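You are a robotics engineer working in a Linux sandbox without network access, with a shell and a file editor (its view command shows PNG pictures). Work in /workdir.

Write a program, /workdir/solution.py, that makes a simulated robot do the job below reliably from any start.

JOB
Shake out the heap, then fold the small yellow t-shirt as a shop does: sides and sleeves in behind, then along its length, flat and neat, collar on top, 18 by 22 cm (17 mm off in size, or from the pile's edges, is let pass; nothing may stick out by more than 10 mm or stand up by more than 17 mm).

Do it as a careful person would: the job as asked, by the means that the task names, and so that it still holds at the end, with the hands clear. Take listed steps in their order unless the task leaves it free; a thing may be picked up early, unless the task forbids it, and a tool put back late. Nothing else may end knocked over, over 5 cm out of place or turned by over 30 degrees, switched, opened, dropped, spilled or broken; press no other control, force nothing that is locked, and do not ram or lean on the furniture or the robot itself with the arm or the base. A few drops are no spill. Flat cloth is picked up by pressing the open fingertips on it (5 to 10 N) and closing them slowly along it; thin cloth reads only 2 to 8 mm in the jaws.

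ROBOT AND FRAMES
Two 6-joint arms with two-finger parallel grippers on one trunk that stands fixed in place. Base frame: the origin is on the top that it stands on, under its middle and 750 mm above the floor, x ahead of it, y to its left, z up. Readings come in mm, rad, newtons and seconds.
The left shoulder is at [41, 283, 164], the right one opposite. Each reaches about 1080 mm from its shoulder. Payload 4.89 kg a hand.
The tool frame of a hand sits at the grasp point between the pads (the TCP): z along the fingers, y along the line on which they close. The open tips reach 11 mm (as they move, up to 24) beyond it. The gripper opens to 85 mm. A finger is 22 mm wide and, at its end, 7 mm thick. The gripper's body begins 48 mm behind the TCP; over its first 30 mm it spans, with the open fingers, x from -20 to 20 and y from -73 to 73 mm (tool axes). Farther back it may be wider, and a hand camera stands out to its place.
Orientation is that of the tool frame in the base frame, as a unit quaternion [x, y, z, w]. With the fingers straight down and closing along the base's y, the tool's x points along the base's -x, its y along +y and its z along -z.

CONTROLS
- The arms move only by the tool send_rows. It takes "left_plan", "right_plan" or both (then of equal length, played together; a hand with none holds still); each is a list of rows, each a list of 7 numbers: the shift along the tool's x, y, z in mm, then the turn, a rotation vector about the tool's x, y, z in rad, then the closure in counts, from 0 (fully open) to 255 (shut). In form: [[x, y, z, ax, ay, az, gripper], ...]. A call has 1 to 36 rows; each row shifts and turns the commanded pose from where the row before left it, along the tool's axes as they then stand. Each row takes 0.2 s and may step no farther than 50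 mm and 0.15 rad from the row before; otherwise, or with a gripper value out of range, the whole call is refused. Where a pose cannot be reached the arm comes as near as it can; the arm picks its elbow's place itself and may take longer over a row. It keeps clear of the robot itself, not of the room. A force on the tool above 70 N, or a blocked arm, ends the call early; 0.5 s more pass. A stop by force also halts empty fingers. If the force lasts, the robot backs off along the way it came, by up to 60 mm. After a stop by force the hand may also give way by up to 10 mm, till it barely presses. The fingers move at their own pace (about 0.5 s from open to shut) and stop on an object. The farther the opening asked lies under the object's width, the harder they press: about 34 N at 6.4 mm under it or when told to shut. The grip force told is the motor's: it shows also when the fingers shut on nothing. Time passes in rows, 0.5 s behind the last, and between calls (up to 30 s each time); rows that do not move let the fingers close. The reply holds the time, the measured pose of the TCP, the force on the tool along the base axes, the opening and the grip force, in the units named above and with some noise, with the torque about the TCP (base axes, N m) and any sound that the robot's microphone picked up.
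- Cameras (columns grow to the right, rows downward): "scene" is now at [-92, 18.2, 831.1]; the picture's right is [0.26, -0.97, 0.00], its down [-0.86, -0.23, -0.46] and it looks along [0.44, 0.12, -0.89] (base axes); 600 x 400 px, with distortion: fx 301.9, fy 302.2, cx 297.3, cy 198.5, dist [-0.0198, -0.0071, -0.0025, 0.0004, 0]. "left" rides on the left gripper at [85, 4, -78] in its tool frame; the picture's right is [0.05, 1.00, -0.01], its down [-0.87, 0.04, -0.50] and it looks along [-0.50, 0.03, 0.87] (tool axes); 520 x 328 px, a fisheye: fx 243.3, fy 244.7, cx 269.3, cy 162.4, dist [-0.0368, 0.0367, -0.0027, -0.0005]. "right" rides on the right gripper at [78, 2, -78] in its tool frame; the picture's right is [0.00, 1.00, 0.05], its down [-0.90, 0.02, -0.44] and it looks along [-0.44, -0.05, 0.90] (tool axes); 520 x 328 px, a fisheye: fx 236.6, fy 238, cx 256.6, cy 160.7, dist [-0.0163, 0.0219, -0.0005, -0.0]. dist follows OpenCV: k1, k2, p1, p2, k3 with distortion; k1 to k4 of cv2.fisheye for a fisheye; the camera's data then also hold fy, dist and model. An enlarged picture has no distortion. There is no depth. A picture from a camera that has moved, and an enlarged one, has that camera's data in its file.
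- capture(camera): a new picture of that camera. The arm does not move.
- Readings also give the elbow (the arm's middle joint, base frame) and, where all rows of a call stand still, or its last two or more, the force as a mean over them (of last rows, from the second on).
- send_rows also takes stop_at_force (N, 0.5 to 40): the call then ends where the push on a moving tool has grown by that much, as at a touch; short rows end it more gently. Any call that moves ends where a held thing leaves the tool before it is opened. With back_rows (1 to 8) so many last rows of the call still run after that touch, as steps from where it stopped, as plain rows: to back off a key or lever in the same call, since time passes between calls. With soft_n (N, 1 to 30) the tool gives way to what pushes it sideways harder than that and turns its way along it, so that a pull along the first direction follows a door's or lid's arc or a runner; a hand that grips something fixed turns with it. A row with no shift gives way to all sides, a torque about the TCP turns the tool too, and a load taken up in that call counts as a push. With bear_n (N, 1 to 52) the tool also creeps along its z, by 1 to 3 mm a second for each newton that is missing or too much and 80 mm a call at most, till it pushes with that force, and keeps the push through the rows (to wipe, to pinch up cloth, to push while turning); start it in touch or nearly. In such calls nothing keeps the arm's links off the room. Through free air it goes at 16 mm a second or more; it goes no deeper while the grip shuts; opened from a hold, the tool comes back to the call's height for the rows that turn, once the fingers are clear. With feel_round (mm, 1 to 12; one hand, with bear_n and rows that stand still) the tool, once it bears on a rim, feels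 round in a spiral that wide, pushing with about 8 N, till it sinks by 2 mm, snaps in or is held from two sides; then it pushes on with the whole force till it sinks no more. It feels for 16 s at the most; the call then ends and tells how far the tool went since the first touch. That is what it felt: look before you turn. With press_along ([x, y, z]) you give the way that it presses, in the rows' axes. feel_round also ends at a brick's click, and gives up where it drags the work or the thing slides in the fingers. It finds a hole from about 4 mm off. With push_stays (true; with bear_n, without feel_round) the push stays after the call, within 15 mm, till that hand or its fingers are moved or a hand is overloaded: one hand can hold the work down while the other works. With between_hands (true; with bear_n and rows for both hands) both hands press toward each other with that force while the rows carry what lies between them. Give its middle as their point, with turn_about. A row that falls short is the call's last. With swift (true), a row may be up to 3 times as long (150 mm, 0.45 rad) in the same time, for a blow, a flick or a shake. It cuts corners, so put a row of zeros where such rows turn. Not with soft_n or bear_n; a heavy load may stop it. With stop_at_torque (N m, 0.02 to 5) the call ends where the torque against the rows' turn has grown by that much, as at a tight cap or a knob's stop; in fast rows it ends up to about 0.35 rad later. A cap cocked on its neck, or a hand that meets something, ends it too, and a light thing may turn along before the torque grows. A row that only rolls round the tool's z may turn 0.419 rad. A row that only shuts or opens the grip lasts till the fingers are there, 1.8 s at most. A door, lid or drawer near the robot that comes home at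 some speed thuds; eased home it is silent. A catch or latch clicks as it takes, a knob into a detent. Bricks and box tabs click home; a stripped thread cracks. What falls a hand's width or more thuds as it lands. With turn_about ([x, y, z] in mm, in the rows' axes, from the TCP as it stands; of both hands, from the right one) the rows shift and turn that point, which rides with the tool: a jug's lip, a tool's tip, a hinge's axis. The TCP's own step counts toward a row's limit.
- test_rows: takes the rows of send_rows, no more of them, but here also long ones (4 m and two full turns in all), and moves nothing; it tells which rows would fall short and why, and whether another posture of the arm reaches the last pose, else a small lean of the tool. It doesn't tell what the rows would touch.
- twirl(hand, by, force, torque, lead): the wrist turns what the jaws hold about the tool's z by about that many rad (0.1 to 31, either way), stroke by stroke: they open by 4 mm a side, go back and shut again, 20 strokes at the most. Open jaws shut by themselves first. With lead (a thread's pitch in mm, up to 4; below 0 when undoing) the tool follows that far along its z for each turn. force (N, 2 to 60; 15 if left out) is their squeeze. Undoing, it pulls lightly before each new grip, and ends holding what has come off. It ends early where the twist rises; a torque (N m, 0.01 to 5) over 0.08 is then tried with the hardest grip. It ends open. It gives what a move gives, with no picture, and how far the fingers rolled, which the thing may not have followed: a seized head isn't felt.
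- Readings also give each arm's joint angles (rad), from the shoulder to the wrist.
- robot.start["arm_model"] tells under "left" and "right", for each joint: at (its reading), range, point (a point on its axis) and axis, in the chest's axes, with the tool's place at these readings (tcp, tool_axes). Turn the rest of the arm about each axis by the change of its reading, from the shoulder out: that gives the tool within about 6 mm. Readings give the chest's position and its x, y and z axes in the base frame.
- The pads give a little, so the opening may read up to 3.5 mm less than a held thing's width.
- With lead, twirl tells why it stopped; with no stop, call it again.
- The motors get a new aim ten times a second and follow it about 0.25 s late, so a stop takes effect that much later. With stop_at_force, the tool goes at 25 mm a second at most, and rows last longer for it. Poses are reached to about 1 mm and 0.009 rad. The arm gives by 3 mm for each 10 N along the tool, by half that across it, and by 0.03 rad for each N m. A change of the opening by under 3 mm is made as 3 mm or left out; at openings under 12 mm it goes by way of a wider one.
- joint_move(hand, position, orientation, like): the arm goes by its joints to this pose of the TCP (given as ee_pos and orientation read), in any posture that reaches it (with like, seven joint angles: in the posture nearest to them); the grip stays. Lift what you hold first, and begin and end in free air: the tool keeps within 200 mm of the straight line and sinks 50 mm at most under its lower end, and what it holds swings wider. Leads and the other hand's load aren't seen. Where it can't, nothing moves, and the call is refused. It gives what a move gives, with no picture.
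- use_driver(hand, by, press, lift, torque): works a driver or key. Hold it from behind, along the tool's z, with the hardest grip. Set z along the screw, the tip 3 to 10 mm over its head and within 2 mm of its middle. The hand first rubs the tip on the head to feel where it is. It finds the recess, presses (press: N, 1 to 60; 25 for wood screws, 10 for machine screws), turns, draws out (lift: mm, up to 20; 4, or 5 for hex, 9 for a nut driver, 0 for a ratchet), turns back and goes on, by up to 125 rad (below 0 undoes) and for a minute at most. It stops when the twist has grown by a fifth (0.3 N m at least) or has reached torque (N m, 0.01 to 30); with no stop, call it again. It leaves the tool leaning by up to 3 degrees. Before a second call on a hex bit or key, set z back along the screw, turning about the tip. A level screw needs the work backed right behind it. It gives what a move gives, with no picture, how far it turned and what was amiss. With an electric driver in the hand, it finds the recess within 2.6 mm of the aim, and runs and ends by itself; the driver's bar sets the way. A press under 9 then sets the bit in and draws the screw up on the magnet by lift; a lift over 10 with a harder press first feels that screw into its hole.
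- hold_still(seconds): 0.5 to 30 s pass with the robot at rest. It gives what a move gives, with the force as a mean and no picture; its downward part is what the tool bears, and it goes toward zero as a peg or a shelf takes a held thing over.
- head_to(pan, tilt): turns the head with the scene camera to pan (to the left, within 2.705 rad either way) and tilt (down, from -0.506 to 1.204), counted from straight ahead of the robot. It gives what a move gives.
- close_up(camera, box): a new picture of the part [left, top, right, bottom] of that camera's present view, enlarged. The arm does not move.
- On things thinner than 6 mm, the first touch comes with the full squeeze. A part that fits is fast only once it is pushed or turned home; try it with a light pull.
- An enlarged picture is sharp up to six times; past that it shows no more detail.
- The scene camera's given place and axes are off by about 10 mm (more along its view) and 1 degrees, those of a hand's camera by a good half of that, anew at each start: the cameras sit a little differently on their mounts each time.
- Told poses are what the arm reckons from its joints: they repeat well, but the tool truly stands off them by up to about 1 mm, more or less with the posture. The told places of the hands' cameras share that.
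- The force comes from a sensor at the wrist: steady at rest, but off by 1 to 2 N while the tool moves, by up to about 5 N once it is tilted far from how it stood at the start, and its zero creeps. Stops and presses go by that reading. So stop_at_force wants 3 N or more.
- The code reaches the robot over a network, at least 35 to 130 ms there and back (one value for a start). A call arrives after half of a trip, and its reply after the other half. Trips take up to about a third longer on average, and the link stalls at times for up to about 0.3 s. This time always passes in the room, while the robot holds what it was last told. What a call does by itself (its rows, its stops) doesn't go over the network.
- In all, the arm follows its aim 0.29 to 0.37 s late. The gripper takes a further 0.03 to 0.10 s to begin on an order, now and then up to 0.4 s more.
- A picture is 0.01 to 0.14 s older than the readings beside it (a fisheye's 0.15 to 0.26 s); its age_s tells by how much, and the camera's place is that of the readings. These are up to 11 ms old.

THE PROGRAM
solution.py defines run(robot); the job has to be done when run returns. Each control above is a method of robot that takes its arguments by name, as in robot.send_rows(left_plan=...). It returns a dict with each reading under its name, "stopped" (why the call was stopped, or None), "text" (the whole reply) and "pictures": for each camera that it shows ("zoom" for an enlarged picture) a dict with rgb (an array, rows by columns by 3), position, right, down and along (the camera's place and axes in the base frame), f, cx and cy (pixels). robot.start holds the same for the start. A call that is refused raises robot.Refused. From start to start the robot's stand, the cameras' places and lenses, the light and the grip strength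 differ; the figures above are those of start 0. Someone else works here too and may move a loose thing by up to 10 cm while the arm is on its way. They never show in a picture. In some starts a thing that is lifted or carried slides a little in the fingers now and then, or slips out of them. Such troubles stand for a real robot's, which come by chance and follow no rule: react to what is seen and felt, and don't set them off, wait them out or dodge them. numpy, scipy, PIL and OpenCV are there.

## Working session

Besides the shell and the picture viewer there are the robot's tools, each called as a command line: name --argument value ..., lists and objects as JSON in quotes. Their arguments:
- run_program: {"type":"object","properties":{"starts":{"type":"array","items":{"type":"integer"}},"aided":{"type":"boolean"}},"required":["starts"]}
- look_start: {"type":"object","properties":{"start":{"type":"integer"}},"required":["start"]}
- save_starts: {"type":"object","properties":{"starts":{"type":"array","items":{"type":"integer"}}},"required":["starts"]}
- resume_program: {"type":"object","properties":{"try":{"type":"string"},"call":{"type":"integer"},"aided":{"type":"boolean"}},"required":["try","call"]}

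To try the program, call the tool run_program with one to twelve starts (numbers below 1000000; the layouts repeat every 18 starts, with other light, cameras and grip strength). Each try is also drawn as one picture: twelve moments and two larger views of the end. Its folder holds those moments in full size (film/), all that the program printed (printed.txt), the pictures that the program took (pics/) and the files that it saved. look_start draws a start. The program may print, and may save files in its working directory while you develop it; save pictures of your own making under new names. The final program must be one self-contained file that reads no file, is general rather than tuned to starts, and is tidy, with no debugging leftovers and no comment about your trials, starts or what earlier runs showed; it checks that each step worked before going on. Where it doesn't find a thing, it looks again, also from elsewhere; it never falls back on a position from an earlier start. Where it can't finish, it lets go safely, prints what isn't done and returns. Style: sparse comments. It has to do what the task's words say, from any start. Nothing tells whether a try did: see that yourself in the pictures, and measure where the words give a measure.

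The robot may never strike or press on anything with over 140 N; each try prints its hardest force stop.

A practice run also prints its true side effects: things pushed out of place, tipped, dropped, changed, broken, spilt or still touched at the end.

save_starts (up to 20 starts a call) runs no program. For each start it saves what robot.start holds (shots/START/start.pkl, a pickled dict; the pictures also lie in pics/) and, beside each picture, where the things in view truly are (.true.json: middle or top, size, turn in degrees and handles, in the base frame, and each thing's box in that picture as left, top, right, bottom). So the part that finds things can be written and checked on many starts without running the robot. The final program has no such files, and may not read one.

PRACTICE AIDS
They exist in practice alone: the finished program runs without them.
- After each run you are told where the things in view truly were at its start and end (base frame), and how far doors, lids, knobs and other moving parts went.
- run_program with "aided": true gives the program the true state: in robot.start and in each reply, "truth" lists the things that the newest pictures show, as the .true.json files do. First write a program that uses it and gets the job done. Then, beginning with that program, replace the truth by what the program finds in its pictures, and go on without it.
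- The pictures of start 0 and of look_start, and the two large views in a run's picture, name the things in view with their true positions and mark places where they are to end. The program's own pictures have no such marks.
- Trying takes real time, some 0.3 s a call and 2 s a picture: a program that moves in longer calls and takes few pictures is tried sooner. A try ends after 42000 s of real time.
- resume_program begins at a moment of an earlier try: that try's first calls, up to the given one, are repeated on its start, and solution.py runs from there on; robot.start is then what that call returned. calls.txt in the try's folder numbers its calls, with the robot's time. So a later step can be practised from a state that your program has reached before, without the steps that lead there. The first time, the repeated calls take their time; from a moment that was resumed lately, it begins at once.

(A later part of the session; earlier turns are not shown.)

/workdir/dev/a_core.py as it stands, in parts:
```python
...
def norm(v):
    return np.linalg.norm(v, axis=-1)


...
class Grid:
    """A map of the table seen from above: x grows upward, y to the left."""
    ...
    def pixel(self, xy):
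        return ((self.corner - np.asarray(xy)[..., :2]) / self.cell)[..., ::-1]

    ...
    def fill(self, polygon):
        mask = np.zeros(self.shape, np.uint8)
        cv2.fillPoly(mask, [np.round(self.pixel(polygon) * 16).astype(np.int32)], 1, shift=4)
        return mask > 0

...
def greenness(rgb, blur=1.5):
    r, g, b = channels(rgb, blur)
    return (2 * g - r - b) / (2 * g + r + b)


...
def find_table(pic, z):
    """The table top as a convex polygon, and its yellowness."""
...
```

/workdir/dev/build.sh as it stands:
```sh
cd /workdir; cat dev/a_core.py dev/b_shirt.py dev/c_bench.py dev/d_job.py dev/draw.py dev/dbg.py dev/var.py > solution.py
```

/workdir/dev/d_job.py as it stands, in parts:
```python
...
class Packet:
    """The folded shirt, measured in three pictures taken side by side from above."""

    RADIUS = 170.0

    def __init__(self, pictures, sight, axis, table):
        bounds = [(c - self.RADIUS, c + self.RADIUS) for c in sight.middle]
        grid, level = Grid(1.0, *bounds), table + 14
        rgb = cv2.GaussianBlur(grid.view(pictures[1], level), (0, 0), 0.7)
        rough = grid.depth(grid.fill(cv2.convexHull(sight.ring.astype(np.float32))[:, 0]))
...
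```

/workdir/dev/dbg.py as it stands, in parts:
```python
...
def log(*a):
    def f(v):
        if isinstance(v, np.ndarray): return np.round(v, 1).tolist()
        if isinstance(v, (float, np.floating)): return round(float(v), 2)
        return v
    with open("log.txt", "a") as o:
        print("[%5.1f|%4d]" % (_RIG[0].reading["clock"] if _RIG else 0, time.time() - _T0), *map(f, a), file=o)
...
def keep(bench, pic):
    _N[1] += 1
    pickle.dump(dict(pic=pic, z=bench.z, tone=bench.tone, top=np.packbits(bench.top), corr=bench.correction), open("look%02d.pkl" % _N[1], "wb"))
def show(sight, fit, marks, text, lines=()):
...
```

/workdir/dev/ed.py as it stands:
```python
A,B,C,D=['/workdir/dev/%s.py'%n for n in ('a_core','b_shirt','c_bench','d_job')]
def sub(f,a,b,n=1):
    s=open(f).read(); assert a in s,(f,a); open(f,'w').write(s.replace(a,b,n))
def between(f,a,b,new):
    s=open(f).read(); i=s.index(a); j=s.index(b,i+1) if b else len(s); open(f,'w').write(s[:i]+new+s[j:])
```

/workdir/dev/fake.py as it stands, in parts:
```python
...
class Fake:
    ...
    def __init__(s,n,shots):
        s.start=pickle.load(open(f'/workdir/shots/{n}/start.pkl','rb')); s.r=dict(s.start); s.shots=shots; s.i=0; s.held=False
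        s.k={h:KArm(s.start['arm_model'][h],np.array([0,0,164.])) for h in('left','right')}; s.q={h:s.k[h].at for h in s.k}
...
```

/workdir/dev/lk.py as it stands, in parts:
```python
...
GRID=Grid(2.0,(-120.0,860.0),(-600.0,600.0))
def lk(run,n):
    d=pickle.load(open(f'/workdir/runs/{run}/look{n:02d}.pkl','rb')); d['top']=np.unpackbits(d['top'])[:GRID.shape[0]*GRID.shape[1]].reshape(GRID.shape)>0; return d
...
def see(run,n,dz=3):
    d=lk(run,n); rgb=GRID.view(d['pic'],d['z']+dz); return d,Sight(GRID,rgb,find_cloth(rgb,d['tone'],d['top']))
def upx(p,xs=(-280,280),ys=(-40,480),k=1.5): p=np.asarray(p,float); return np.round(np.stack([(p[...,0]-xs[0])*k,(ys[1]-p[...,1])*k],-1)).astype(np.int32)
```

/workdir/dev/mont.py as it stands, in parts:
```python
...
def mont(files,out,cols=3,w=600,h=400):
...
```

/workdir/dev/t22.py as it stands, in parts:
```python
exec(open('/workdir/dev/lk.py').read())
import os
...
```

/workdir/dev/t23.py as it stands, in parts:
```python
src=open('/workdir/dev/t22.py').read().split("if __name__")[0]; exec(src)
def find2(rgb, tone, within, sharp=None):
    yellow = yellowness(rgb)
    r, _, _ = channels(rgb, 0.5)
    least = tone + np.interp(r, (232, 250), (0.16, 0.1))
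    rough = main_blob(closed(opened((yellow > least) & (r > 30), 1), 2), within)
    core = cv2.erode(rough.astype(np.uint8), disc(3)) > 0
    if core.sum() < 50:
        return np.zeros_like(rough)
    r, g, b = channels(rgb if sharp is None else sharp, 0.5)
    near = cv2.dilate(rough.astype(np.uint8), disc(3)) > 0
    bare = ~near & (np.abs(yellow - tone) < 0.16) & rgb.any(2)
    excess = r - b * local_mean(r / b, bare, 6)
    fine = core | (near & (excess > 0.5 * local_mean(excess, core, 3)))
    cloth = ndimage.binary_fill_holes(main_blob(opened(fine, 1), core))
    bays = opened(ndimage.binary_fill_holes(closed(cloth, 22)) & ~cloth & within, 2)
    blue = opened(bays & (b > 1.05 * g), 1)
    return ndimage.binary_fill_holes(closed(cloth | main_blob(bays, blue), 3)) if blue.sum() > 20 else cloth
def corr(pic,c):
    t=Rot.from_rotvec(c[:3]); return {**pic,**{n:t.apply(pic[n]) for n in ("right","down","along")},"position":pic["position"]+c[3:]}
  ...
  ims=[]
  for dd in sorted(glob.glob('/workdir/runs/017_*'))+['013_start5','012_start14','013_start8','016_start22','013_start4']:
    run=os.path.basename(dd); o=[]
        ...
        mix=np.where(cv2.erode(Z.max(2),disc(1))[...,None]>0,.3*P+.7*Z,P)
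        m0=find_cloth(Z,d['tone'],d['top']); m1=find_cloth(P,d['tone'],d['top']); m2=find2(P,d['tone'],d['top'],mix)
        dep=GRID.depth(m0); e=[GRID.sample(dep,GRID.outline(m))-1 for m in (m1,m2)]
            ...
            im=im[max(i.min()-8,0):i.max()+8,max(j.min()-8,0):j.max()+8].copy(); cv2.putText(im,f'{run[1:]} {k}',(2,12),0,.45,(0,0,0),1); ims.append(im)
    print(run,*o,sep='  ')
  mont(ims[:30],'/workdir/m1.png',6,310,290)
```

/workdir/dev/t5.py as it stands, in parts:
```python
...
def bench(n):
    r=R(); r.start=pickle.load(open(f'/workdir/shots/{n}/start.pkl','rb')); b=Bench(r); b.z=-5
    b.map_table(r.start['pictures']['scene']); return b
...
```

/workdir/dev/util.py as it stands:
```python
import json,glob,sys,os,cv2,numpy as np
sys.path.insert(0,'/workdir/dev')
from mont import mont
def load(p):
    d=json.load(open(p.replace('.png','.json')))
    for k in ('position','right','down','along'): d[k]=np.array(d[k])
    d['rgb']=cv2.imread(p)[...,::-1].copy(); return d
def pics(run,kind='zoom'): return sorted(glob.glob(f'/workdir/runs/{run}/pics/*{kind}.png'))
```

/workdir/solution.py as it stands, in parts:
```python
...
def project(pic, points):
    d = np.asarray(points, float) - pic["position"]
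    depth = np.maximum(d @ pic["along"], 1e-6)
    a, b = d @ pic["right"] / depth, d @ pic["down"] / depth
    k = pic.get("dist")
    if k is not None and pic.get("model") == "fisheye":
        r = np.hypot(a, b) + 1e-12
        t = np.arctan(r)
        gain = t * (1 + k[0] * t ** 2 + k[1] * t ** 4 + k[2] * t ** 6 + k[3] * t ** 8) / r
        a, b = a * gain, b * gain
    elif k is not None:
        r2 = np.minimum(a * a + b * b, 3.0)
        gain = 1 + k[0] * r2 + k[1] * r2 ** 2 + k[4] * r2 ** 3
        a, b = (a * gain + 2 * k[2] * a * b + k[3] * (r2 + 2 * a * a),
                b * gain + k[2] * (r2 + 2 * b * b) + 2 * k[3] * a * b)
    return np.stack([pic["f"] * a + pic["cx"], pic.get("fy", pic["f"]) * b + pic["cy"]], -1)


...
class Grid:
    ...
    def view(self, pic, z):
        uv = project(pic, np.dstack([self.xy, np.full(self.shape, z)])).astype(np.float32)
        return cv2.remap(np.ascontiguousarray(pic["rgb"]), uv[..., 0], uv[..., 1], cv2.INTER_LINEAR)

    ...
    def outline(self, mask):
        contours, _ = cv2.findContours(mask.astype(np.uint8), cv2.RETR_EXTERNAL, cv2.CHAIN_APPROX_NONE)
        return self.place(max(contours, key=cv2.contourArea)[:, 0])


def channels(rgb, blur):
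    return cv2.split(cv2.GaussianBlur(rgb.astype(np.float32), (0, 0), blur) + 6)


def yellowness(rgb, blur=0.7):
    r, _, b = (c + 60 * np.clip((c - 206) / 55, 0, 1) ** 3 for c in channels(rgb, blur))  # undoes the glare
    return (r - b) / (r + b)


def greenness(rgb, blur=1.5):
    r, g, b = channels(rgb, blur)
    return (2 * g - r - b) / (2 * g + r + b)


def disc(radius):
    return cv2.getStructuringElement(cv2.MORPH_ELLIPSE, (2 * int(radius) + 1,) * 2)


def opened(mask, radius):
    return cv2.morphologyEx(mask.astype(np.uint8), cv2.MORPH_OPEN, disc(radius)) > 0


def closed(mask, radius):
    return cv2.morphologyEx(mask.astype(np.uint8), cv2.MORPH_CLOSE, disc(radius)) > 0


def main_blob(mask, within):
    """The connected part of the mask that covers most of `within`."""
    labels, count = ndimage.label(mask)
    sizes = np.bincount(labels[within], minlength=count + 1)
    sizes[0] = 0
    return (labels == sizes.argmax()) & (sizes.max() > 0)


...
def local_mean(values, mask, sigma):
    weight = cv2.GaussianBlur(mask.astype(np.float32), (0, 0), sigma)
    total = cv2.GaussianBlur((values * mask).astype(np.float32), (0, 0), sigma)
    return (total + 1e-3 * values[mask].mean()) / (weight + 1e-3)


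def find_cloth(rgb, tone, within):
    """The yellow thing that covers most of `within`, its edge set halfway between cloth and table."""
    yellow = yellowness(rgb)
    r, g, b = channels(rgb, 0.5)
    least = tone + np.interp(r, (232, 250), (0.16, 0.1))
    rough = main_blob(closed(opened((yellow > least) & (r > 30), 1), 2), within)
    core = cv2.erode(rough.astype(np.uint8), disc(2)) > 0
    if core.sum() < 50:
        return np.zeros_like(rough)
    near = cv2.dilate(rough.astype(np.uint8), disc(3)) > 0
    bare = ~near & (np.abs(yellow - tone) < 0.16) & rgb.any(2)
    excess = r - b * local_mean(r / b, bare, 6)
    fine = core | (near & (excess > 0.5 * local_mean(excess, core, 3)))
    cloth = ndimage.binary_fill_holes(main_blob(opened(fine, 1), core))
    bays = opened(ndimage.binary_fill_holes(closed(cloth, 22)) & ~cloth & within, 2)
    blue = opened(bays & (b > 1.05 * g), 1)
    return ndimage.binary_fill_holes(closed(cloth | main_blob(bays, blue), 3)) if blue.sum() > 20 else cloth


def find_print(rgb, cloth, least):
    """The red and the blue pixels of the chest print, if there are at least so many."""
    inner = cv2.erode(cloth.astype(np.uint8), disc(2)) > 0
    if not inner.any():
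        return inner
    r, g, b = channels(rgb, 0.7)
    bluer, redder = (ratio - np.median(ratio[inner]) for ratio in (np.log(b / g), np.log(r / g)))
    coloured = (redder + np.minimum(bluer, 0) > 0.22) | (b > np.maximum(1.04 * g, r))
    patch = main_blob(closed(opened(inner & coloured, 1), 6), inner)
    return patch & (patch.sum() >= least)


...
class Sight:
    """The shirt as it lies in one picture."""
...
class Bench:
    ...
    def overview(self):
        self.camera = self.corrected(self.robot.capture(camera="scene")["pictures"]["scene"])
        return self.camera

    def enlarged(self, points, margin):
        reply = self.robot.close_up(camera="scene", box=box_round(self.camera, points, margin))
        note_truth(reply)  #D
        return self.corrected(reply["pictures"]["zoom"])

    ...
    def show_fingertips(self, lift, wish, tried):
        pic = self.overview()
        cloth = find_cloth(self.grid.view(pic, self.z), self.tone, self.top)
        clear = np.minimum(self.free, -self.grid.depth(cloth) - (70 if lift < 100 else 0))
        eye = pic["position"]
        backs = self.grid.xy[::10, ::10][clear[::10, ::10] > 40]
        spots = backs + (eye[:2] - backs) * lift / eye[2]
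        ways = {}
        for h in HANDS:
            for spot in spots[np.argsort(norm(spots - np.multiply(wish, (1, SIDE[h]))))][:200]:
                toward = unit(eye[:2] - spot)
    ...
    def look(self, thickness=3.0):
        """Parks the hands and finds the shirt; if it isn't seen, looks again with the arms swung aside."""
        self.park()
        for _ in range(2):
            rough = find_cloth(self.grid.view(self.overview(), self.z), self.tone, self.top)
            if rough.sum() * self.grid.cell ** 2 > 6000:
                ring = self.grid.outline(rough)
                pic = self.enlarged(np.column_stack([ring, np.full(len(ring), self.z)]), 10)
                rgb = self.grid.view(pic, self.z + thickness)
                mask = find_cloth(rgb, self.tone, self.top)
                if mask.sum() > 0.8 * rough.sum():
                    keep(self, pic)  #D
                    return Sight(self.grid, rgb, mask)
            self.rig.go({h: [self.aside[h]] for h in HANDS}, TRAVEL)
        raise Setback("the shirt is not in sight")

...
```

View /workdir/m1.png

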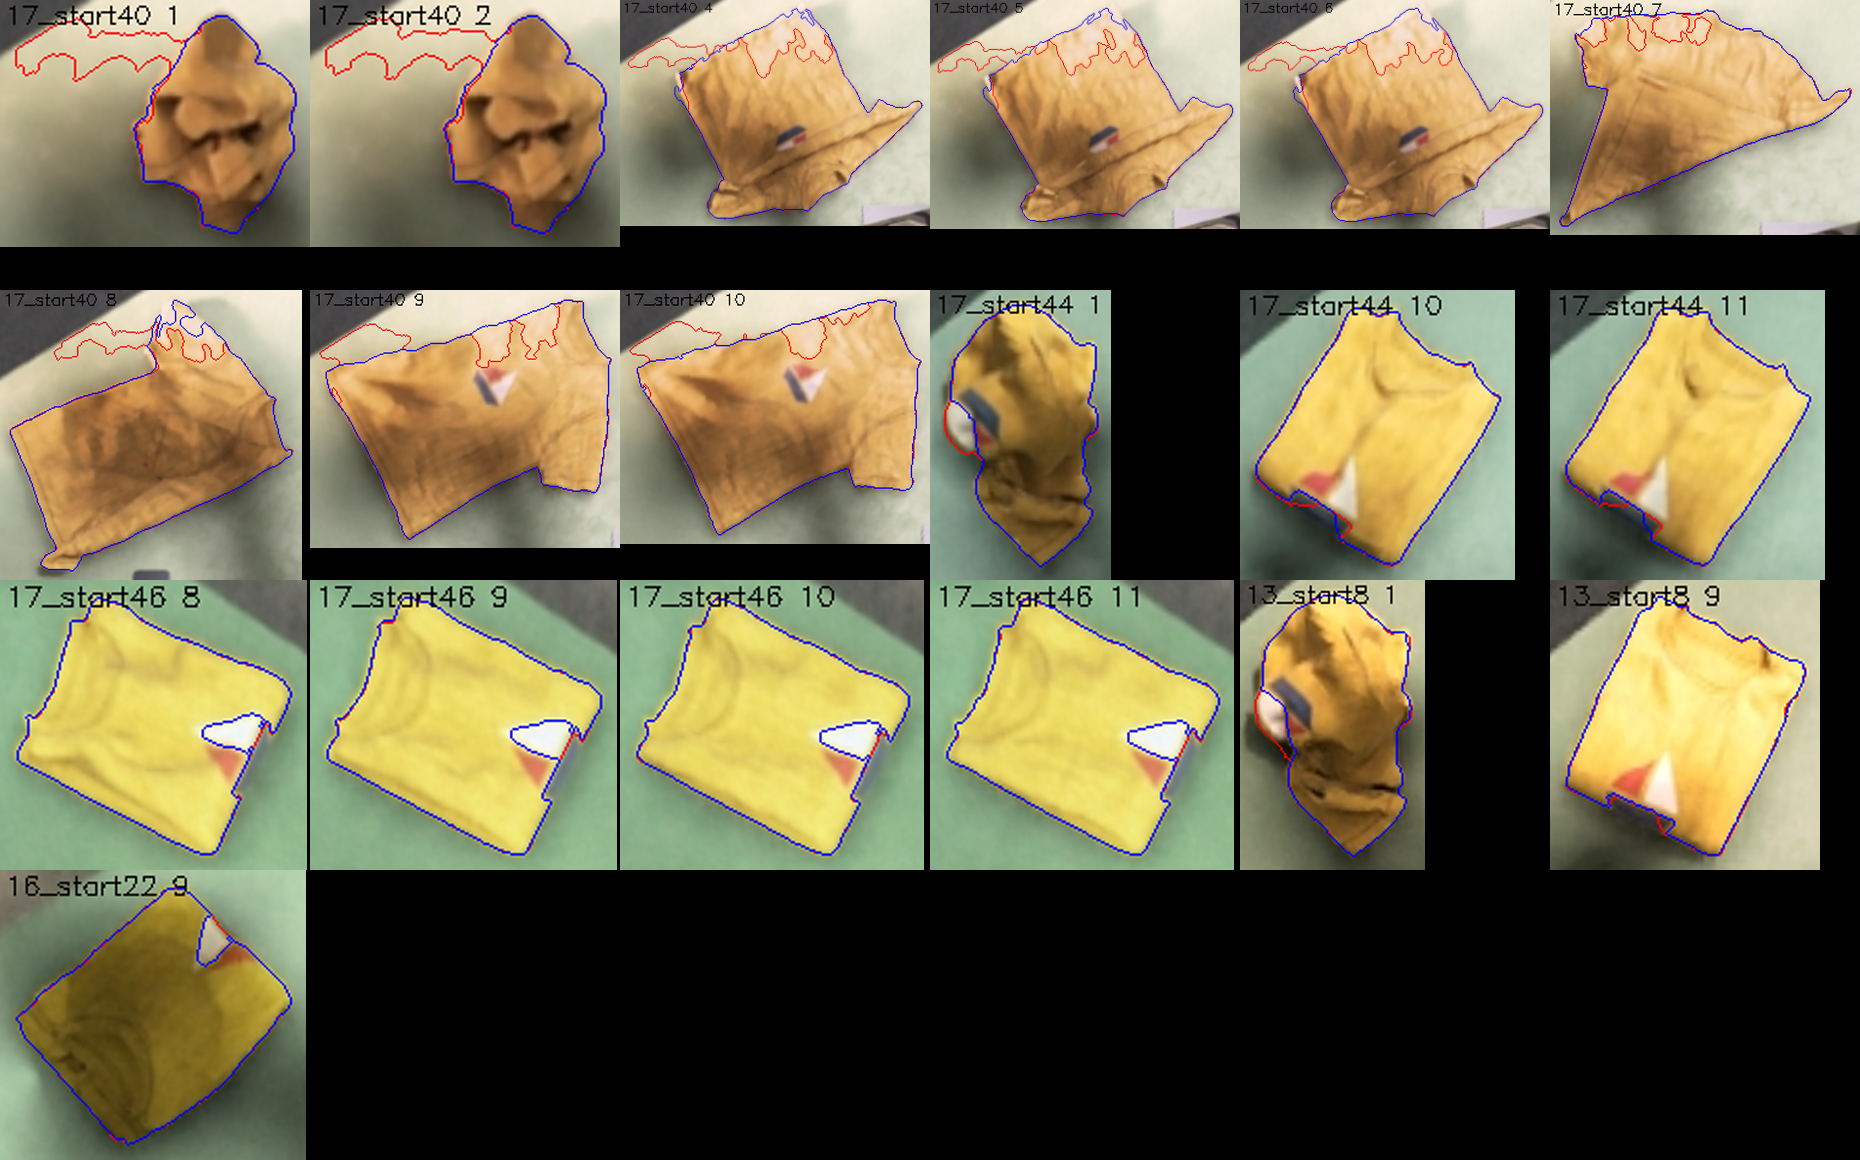

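```bash
cd /workdir && cp solution.py dev/old/sol17.py && cat > /tmp/e.py <<'E'
exec(open('/workdir/dev/ed.py').read())
sub(A,'''pic.get("fy", pic["f"]) * b + pic["cy"]], -1)''','''pic.get("fy", pic["f"]) * b + pic["cy"]], -1) - 0.5''')
between(A,'def yellowness(','def greenness','''def without_glare(rgb):
    return [c + 60 * np.clip((c - 206) / 55, 0, 1) ** 3 for c in channels(rgb, 0.7)]


def yellowness(rgb):
    r, _, b = without_glare(rgb)
    return (r - b) / (r + b)


''')
between(A,'def find_cloth(','def find_print','''def rough_cloth(rgb, tone, within):
    """The yellow thing that covers most of `within`; where glare pales it, it is still redder than the table."""
    r, g, _ = without_glare(rgb)
    yellow = (yellowness(rgb) > tone + np.interp(r, (238, 280), (0.16, 0.1))) & (r > 30)
    red, bare = np.log(r / g), within & ~yellow & rgb.any(2)
    if bare.any():
        yellow |= (r > 255) & (red > np.median(red[bare]) + 0.19)
    return main_blob(closed(opened(yellow, 1), 2), within)


def find_cloth(rgb, tone, within, enlarged=None):
    """The cloth with its edge set halfway to the table's colour. An enlarged view is sharper, but glares more."""
    rough = rough_cloth(rgb, tone, within)
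    core = cv2.erode(rough.astype(np.uint8), disc(3)) > 0
    near = cv2.dilate(rough.astype(np.uint8), disc(3)) > 0
    bare = ~near & (np.abs(yellowness(rgb) - tone) < 0.16) & rgb.any(2)
    if core.sum() < 50 or not bare.any():
        return np.zeros_like(rough)
    if enlarged is not None:
        covered = cv2.erode(enlarged.max(2), disc(1)) > 0
        rgb = np.where(covered[..., None], 0.3 * rgb + 0.7 * enlarged, rgb)
    r, g, b = channels(rgb, 0.5)
    excess = 2 * r - sum(c * local_mean(r / c, bare, 6) for c in (g, b))
    fine = core | (near & (excess > 0.5 * local_mean(excess, core, 3)))
    cloth = ndimage.binary_fill_holes(main_blob(opened(fine, 1), core))
    bays = opened(ndimage.binary_fill_holes(closed(cloth, 22)) & ~cloth & within, 2)
    blue = opened(bays & (b > 1.05 * g), 1)
    return ndimage.binary_fill_holes(closed(cloth | main_blob(bays, blue), 3)) if blue.sum() > 20 else cloth


''')
sub(C,'cloth = find_cloth(self.grid.view(pic, self.z), self.tone, self.top)','cloth = rough_cloth(self.grid.view(pic, self.z), self.tone, self.top)')
between(C,'            rough = find_cloth(self.grid.view(self.overview()','                if mask.sum() > 0.8','''            wide = self.grid.view(self.overview(), self.z + thickness)
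            rough = rough_cloth(wide, self.tone, self.top)
            if rough.sum() * self.grid.cell ** 2 > 6000:
                ring = self.grid.outline(rough)
                pic = self.enlarged(np.column_stack([ring, np.full(len(ring), self.z + thickness)]), 10)
                rgb = self.grid.view(pic, self.z + thickness)
                mask = find_cloth(wide, self.tone, self.top, rgb)
''')
sub('/workdir/dev/dbg.py','dict(pic=pic, z=bench.z,','dict(pic=pic, wide=bench.camera, z=bench.z,')
sub('/workdir/dev/lk.py',"return d,Sight(GRID,rgb,find_cloth(rgb,d['tone'],d['top']))","return d,Sight(GRID,rgb,find_cloth(GRID.view(d.get('wide',d['pic']),d['z']+dz),d['tone'],d['top'],rgb))")
T='/workdir/dev/t23.py'
between(T,'def find2','def corr',"OLD={}; exec(open('/workdir/dev/old/sol17.py').read(),OLD)\n")
sub(T,"m0=find_cloth(Z","m0=OLD['find_cloth'](Z"); sub(T,"m2=find2(P,d['tone'],d['top'],mix)","m2=find_cloth(P,d['tone'],d['top'],Z)")
sub(T,"'016_start22','013_start4']","'016_start22','013_start4','016_start24','016_start19','016_start21','013_start0']")
sub(T,"print(run,*o,sep='  ')","print(run,*o[:6],sep='  ')")
E
python /tmp/e.py && sh dev/build.sh && python dev/t23.py
```

```text
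017_start36  (1,-0) -0.5/-0.2|4/2  (0,-0) -0.7/-0.2|4/3  (0,-0) -0.7/-0.2|4/4  (0,-0) -0.4/-0.1|3/2  (0,-0) -0.4/-0.1|3/3  (0,-0) -0.5/-0.1|2/2
017_start37  (0,-0) -0.3/-0.1|3/2  (-0,-1) -0.9/-0.3|8/8  (0,-0) -0.7/-0.2|4/2  (0,0) -0.5/-0.1|3/2  (0,-0) -0.6/-0.2|4/2  (0,-0) -0.8/-0.2|4/2
017_start38  (0,-0) -0.7/-0.2|4/3  (0,-1) -0.6/-0.1|2/2  (0,-1) 0.3/-0.1|18/2  (0,-0) -0.5/-0.1|3/2  (0,-1) -0.6/-0.1|4/3  (0,-0) -0.6/-0.1|2/2
017_start39  (1,2) 0.9/-0.3|27/2  (1,-1) -0.8/-0.2|3/2  (0,-1) -0.8/-0.2|4/4  (1,-0) -0.9/-0.3|4/3  (1,-1) -0.8/-0.2|4/2  (1,-0) -0.9/-0.2|4/3
017_start40  (-16,-24) -0.7/-0.1|12/12  (-16,-24) -0.7/0.0|12/14  (-0,1) -0.5/-0.1|4/2  (12,-11) -5.1/-5.3|55/54  (13,-9) -6.4/-7.0|73/73  (12,-10) -6.1/-6.9|72/74
017_start41  (0,-0) -0.3/-0.1|3/2  (1,-0) 1.3/1.6|36/38  (1,-0) -0.4/-0.1|3/3  (0,-0) -0.4/-0.1|2/2  (0,-0) -0.3/-0.0|2/2  (0,-0) -0.4/-0.1|2/2
017_start42  (0,-0) -0.3/-0.0|2/2  (0,-0) -0.1/-0.0|2/2  (0,-0) -0.1/-0.1|3/3  (0,-0) -0.1/-0.0|4/2  (0,-0) -0.1/-0.0|2/2  (0,-0) -0.1/-0.0|2/2
017_start43  (-0,-0) -0.4/-0.1|2/2  (0,-0) -0.6/-0.2|4/4  (-0,-0) -0.4/-0.1|2/2  (0,-0) -0.2/-0.1|2/2  (0,-0) -0.3/-0.1|2/2  (-0,-0) -0.2/-0.1|2/2
017_start44  (0,-2) -0.6/-0.2|4/4  (-0,-0) 0.7/-0.2|23/10  (0,-0) -0.4/-0.1|2/2  (0,-0) -0.4/-0.1|3/2  (1,-0) -0.4/-0.1|3/2  (0,-0) -0.5/-0.1|3/2
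017_start45  (0,-0) -1.2/-0.4|4/4  (0,-1) -1.2/-0.3|4/4  (0,-0) -1.5/-0.3|4/2  (1,0) -0.9/-0.2|4/3  (0,-0) -1.0/-0.2|4/2  (1,-1) -0.8/-0.2|4/4
017_start46  (-0,-0) -0.4/-0.1|2/2  (0,-0) -0.5/-0.1|3/2  (0,-0) -0.6/-0.2|3/2  (0,-0) -0.7/-0.2|4/2  (-0,0) -0.4/-0.1|2/2  (0,-0) -0.5/-0.2|2/2
017_start47  (0,-0) -0.2/-0.1|3/2  (-0,-0) -0.2/-0.1|2/2  (0,0) -0.4/-0.1|3/3  (0,-0) -0.4/-0.1|3/2  (0,0) -0.3/-0.1|2/2  (0,-0) -0.4/-0.1|3/2
013_start5  (0,-1) -0.5/-0.2|4/2  (0,-0) -0.9/-0.4|6/6  (1,0) -0.8/-0.3|4/3  (1,-0) -0.6/-0.3|3/2  (0,-0) -0.7/-0.2|3/2  (1,0) -0.8/-0.3|4/2
012_start14  (1,0) -0.7/-0.1|4/4  (1,1) -1.0/-0.4|6/6  (0,0) -0.9/-0.2|6/3  (0,-0) -1.0/-0.2|4/2  (1,0) -1.1/-0.3|6/2  (1,0) -1.2/-0.4|4/3
013_start8  (-0,1) -0.9/-0.4|12/12  (0,-0) -0.5/-0.1|3/5  (0,-1) -0.4/-0.1|3/2  (0,0) -0.4/-0.1|3/2  (0,-1) -0.3/-0.1|3/3  (1,-0) -0.6/-0.2|5/2
016_start22  (-1,-0) -0.3/-0.1|4/2  (0,-0) -0.4/-0.1|3/2  (0,0) -0.4/-0.1|2/2  (0,0) -0.6/-0.2|4/2  (0,-0) -0.4/-0.1|4/2  (0,-0) -0.4/-0.1|2/2
013_start4  (-1,-0) -0.6/-0.2|4/3  (0,-0) -0.7/-0.1|4/2  (-0,0) -0.8/-0.2|3/2  (0,-0) -0.9/-0.2|4/2  (0,0) -0.7/-0.1|4/2  (0,0) -0.9/-0.2|3/2
016_start24  (-0,-0) -0.3/-0.1|3/2  (-2,0) 3.0/-0.1|56/2  (0,-0) -0.3/-0.1|4/2  (0,-0) -0.3/-0.1|3/2  (-0,-0) -0.6/-0.2|3/2  (-0,-0) -0.5/-0.1|3/2
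016_start19  (-0,-0) -0.4/-0.2|2/2  (-0,-0) -0.5/-0.2|2/2  (0,-0) -0.7/-0.2|3/2  (0,-0) -0.7/-0.2|4/2  (0,-0) -0.9/-0.3|3/2  (0,-0) -0.9/-0.3|3/2
016_start21  (1,2) 2.6/-0.1|38/2  (0,-0) -0.6/-0.1|4/6  (1,-0) -0.6/-0.1|4/2  (1,-0) -0.6/-0.2|3/3  (1,-0) -0.5/-0.1|4/2  (1,-0) -0.6/-0.2|6/6
013_start0  (1,-0) -0.4/-0.2|4/3  (0,-1) -0.9/-0.3|4/3  (0,-0) -0.6/-0.2|4/4  (1,-0) -0.3/-0.1|3/2  (0,-0) -0.5/-0.1|2/2  (0,-0) -0.7/-0.1|2/2
```

View /workdir/m1.png

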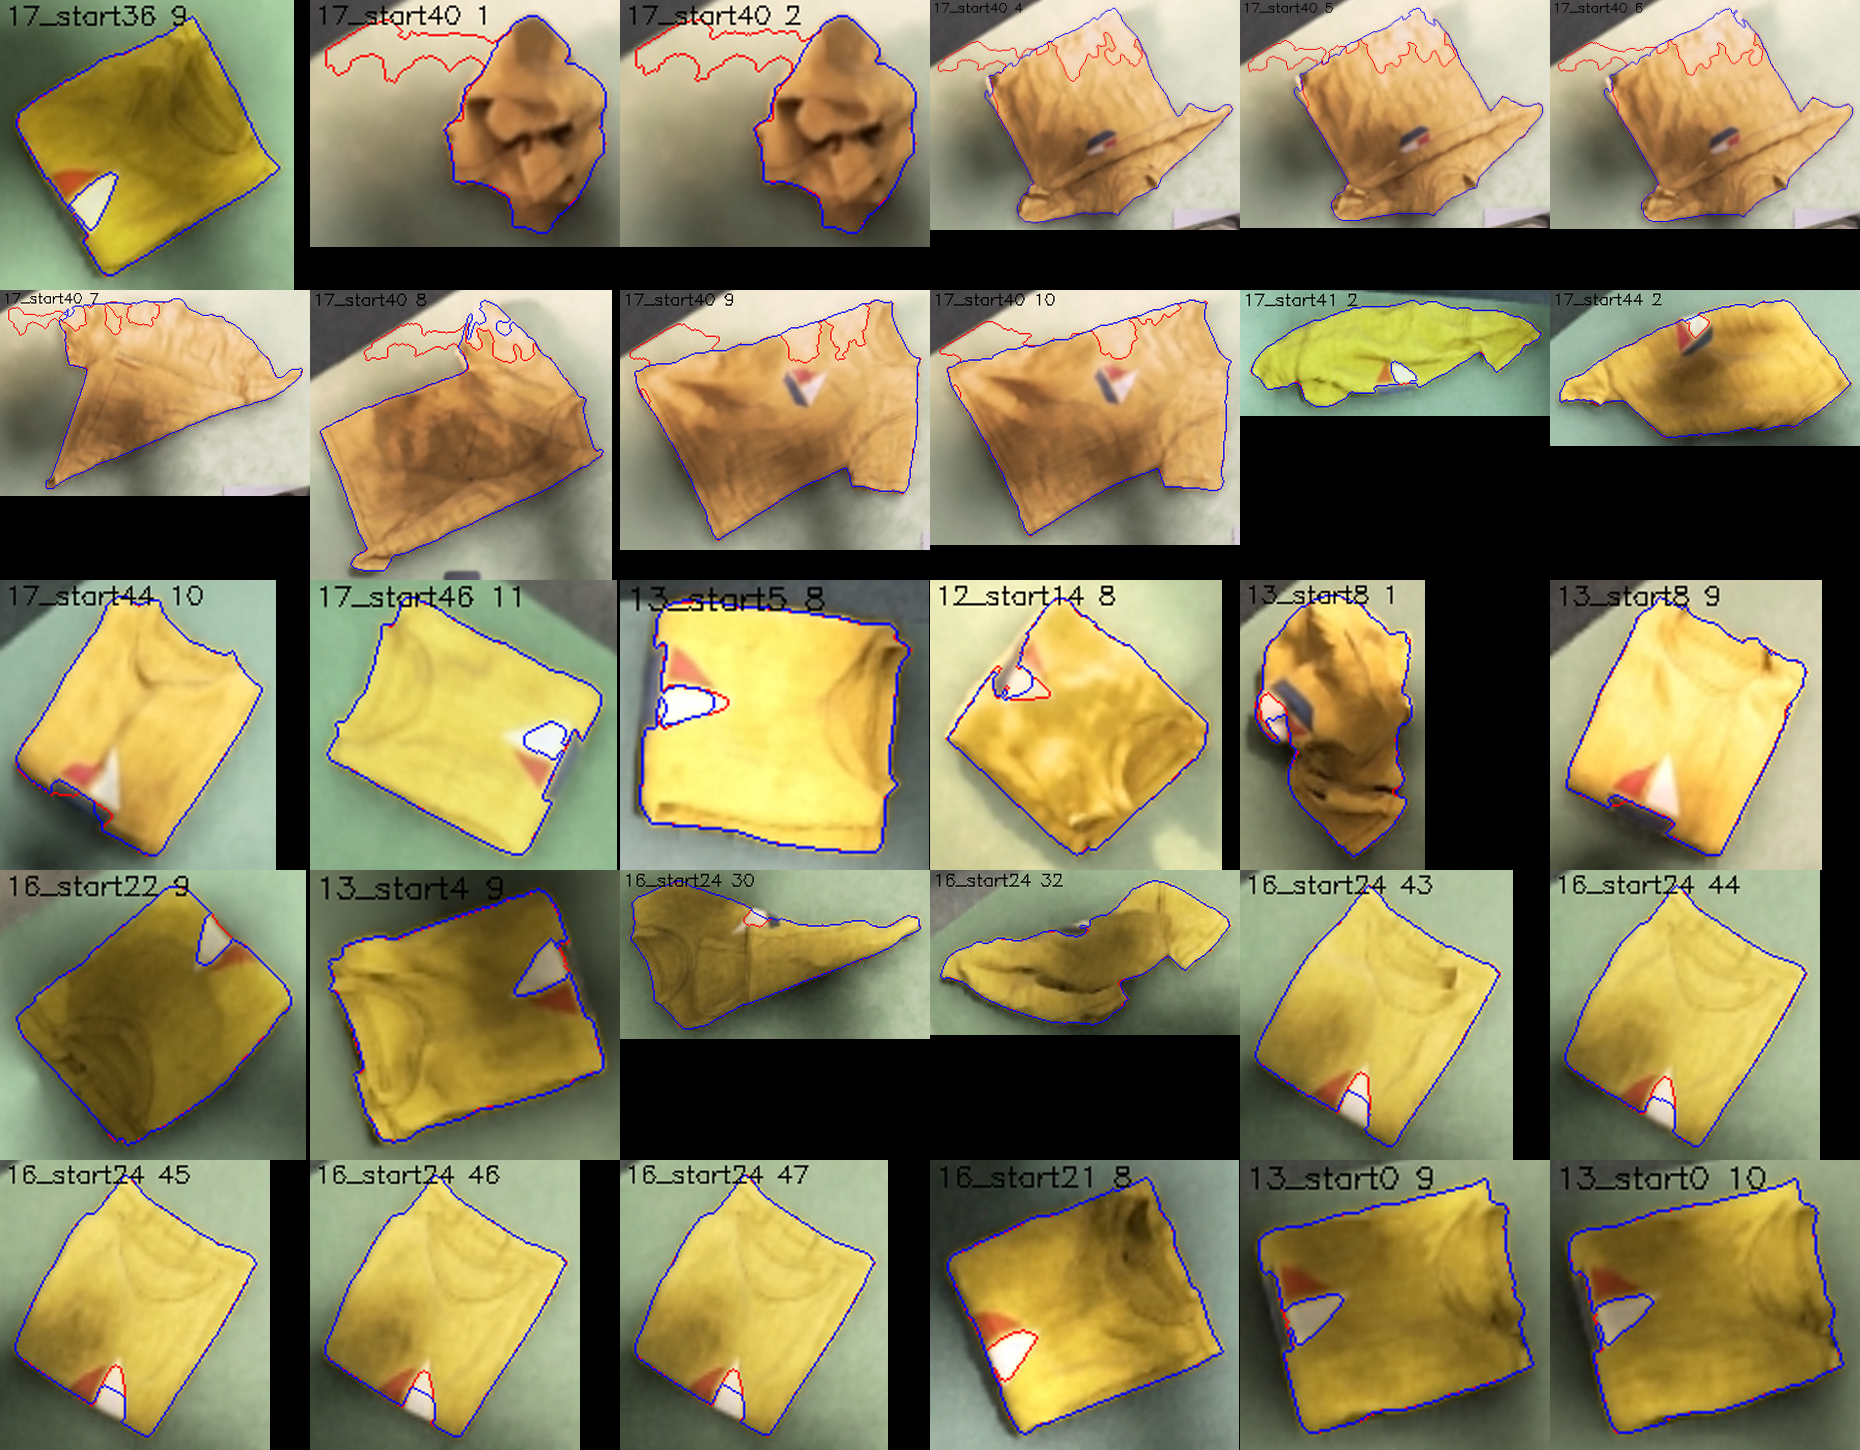

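```bash
cd /workdir && cat > dev/t24.py <<'E'
exec(open('/workdir/dev/lk.py').read())
import json
ims=[]; G=Grid(6.0,(-120.,860.),(-600.,600.))
for n in [40,42]+list(range(100,198)):
    st=pickle.load(open(f'/workdir/shots/{n}/start.pkl','rb')); pic=st['pictures']['scene']
    poly,tone=find_table(pic,-4); top=GRID.fill(poly); rgb=GRID.view(pic,-4); m=find_cloth(rgb,tone,top)
    im=np.ascontiguousarray(G.view(pic,-4)[...,::-1])
    cv2.polylines(im,[G.pixel(poly).astype(np.int32)],True,(0,0,255),1)
    if m.any(): cv2.polylines(im,[G.pixel(GRID.outline(m)).astype(np.int32)],True,(255,0,0),1)
    cv2.putText(im,str(n),(2,14),0,.5,(0,255,255),1); ims.append((n%18,im))
ims.sort(key=lambda t:t[0]); mont([i for _,i in ims],'/workdir/m1.png',10,196,160)
E
python dev/t24.py
```

```text
(no output)
```

View /workdir/m1.png

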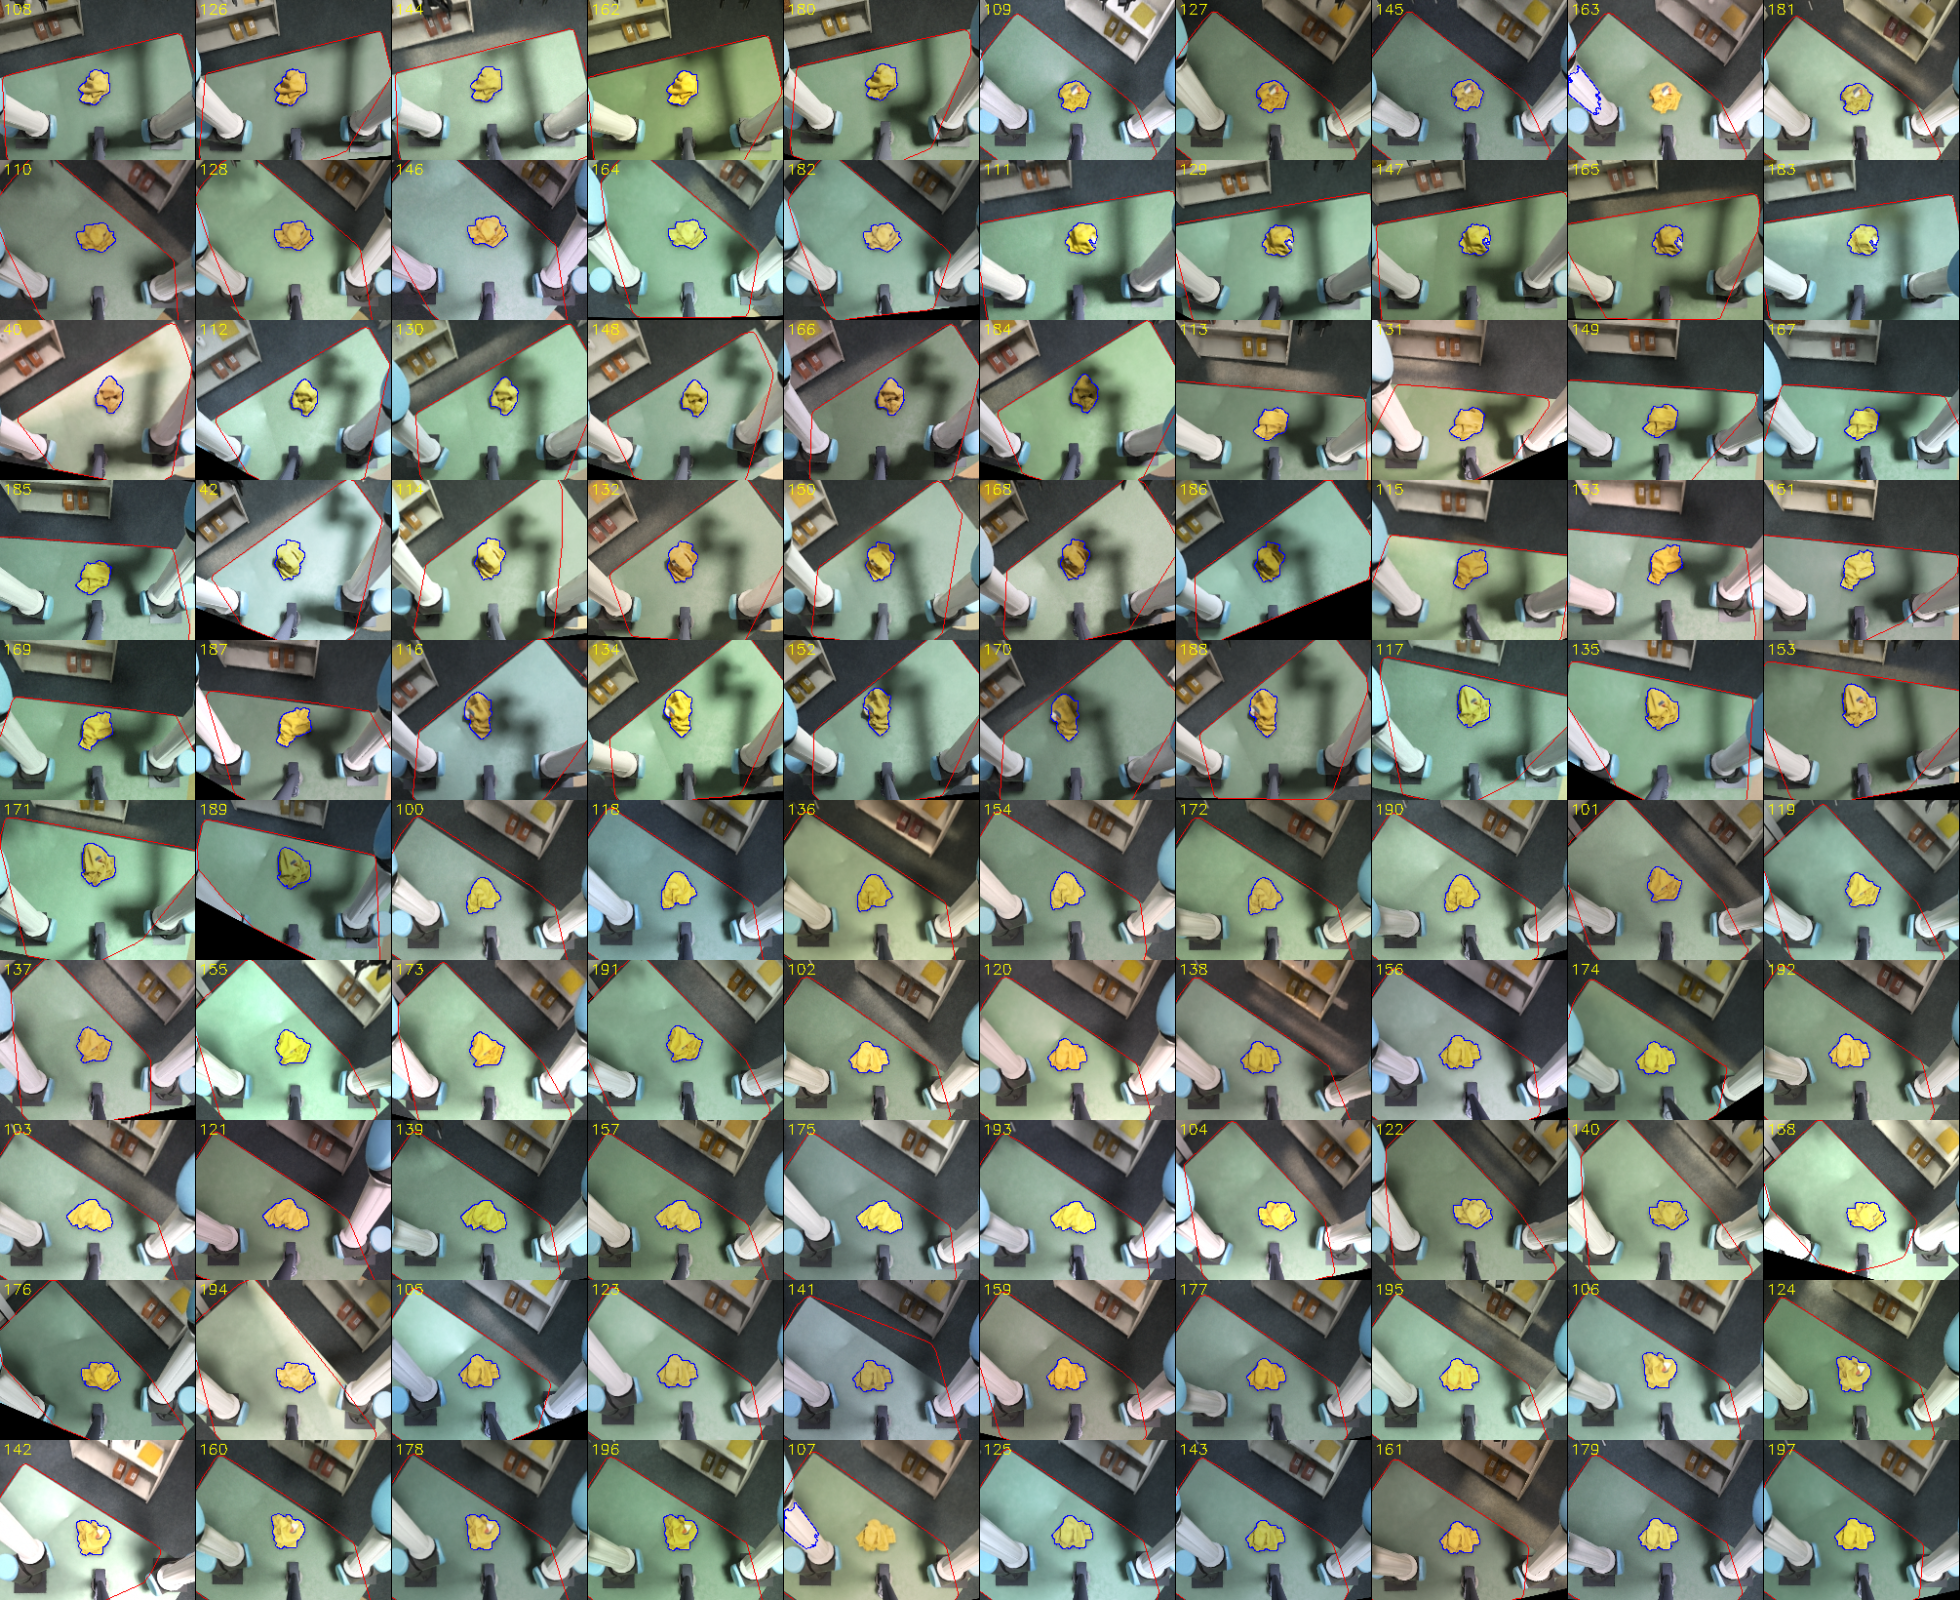

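```bash
cd /workdir && cat > /tmp/t.py <<'E'
exec(open('/workdir/dev/lk.py').read())
cm=lambda v,a,b: cv2.applyColorMap(np.clip((v-a)/(b-a)*255,0,255).astype(np.uint8),cv2.COLORMAP_TURBO)
R=[]
for n in list(range(36))+[40,42]+list(range(100,198)):
    try: st=pickle.load(open(f'/workdir/shots/{n}/start.pkl','rb'))
    except: continue
    pic=st['pictures']['scene']; grid = Grid(4.0); rgb = grid.view(pic, -4)
    green, yellow, seen = greenness(rgb), yellowness(rgb), rgb.any(2)
    reach = norm(grid.xy); near = seen & (reach > 90) & (reach < 260); tone = np.median(yellow[near]); cloth = yellow > tone + 0.16
    level = np.median(green[near & ~cloth]); floor = np.percentile(green[seen & ~cloth & (grid.xy[..., 0] > 300)], 20)
    im=rgb[...,::-1].copy(); cv2.putText(im,'%d %.3f'%(n,level-floor),(2,20),0,.7,(0,255,255),2)
    R.append((level-floor,n,im,cm((green-floor)/(level-floor),-.5,1.5)))
R.sort(key=lambda t:t[0]); print([(r[1],round(float(r[0]),3)) for r in R[:20]],R[len(R)//2][0])
sel=R[:10]+[r for r in R if r[1] in(141,194)]
mont(sum([list(r[2:]) for r in sel],[]),'/workdir/m1.png',6,320,262)
E
python /tmp/t.py
```

```text
[(100, 0.025), (141, 0.026), (42, 0.026), (194, 0.026), (175, 0.027), (159, 0.028), (33, 0.031), (151, 0.033), (20, 0.034), (5, 0.034), (16, 0.035), (114, 0.036), (181, 0.036), (12, 0.037), (168, 0.037), (178, 0.038), (30, 0.038), (136, 0.038), (160, 0.04), (116, 0.04)] 0.055378497
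```

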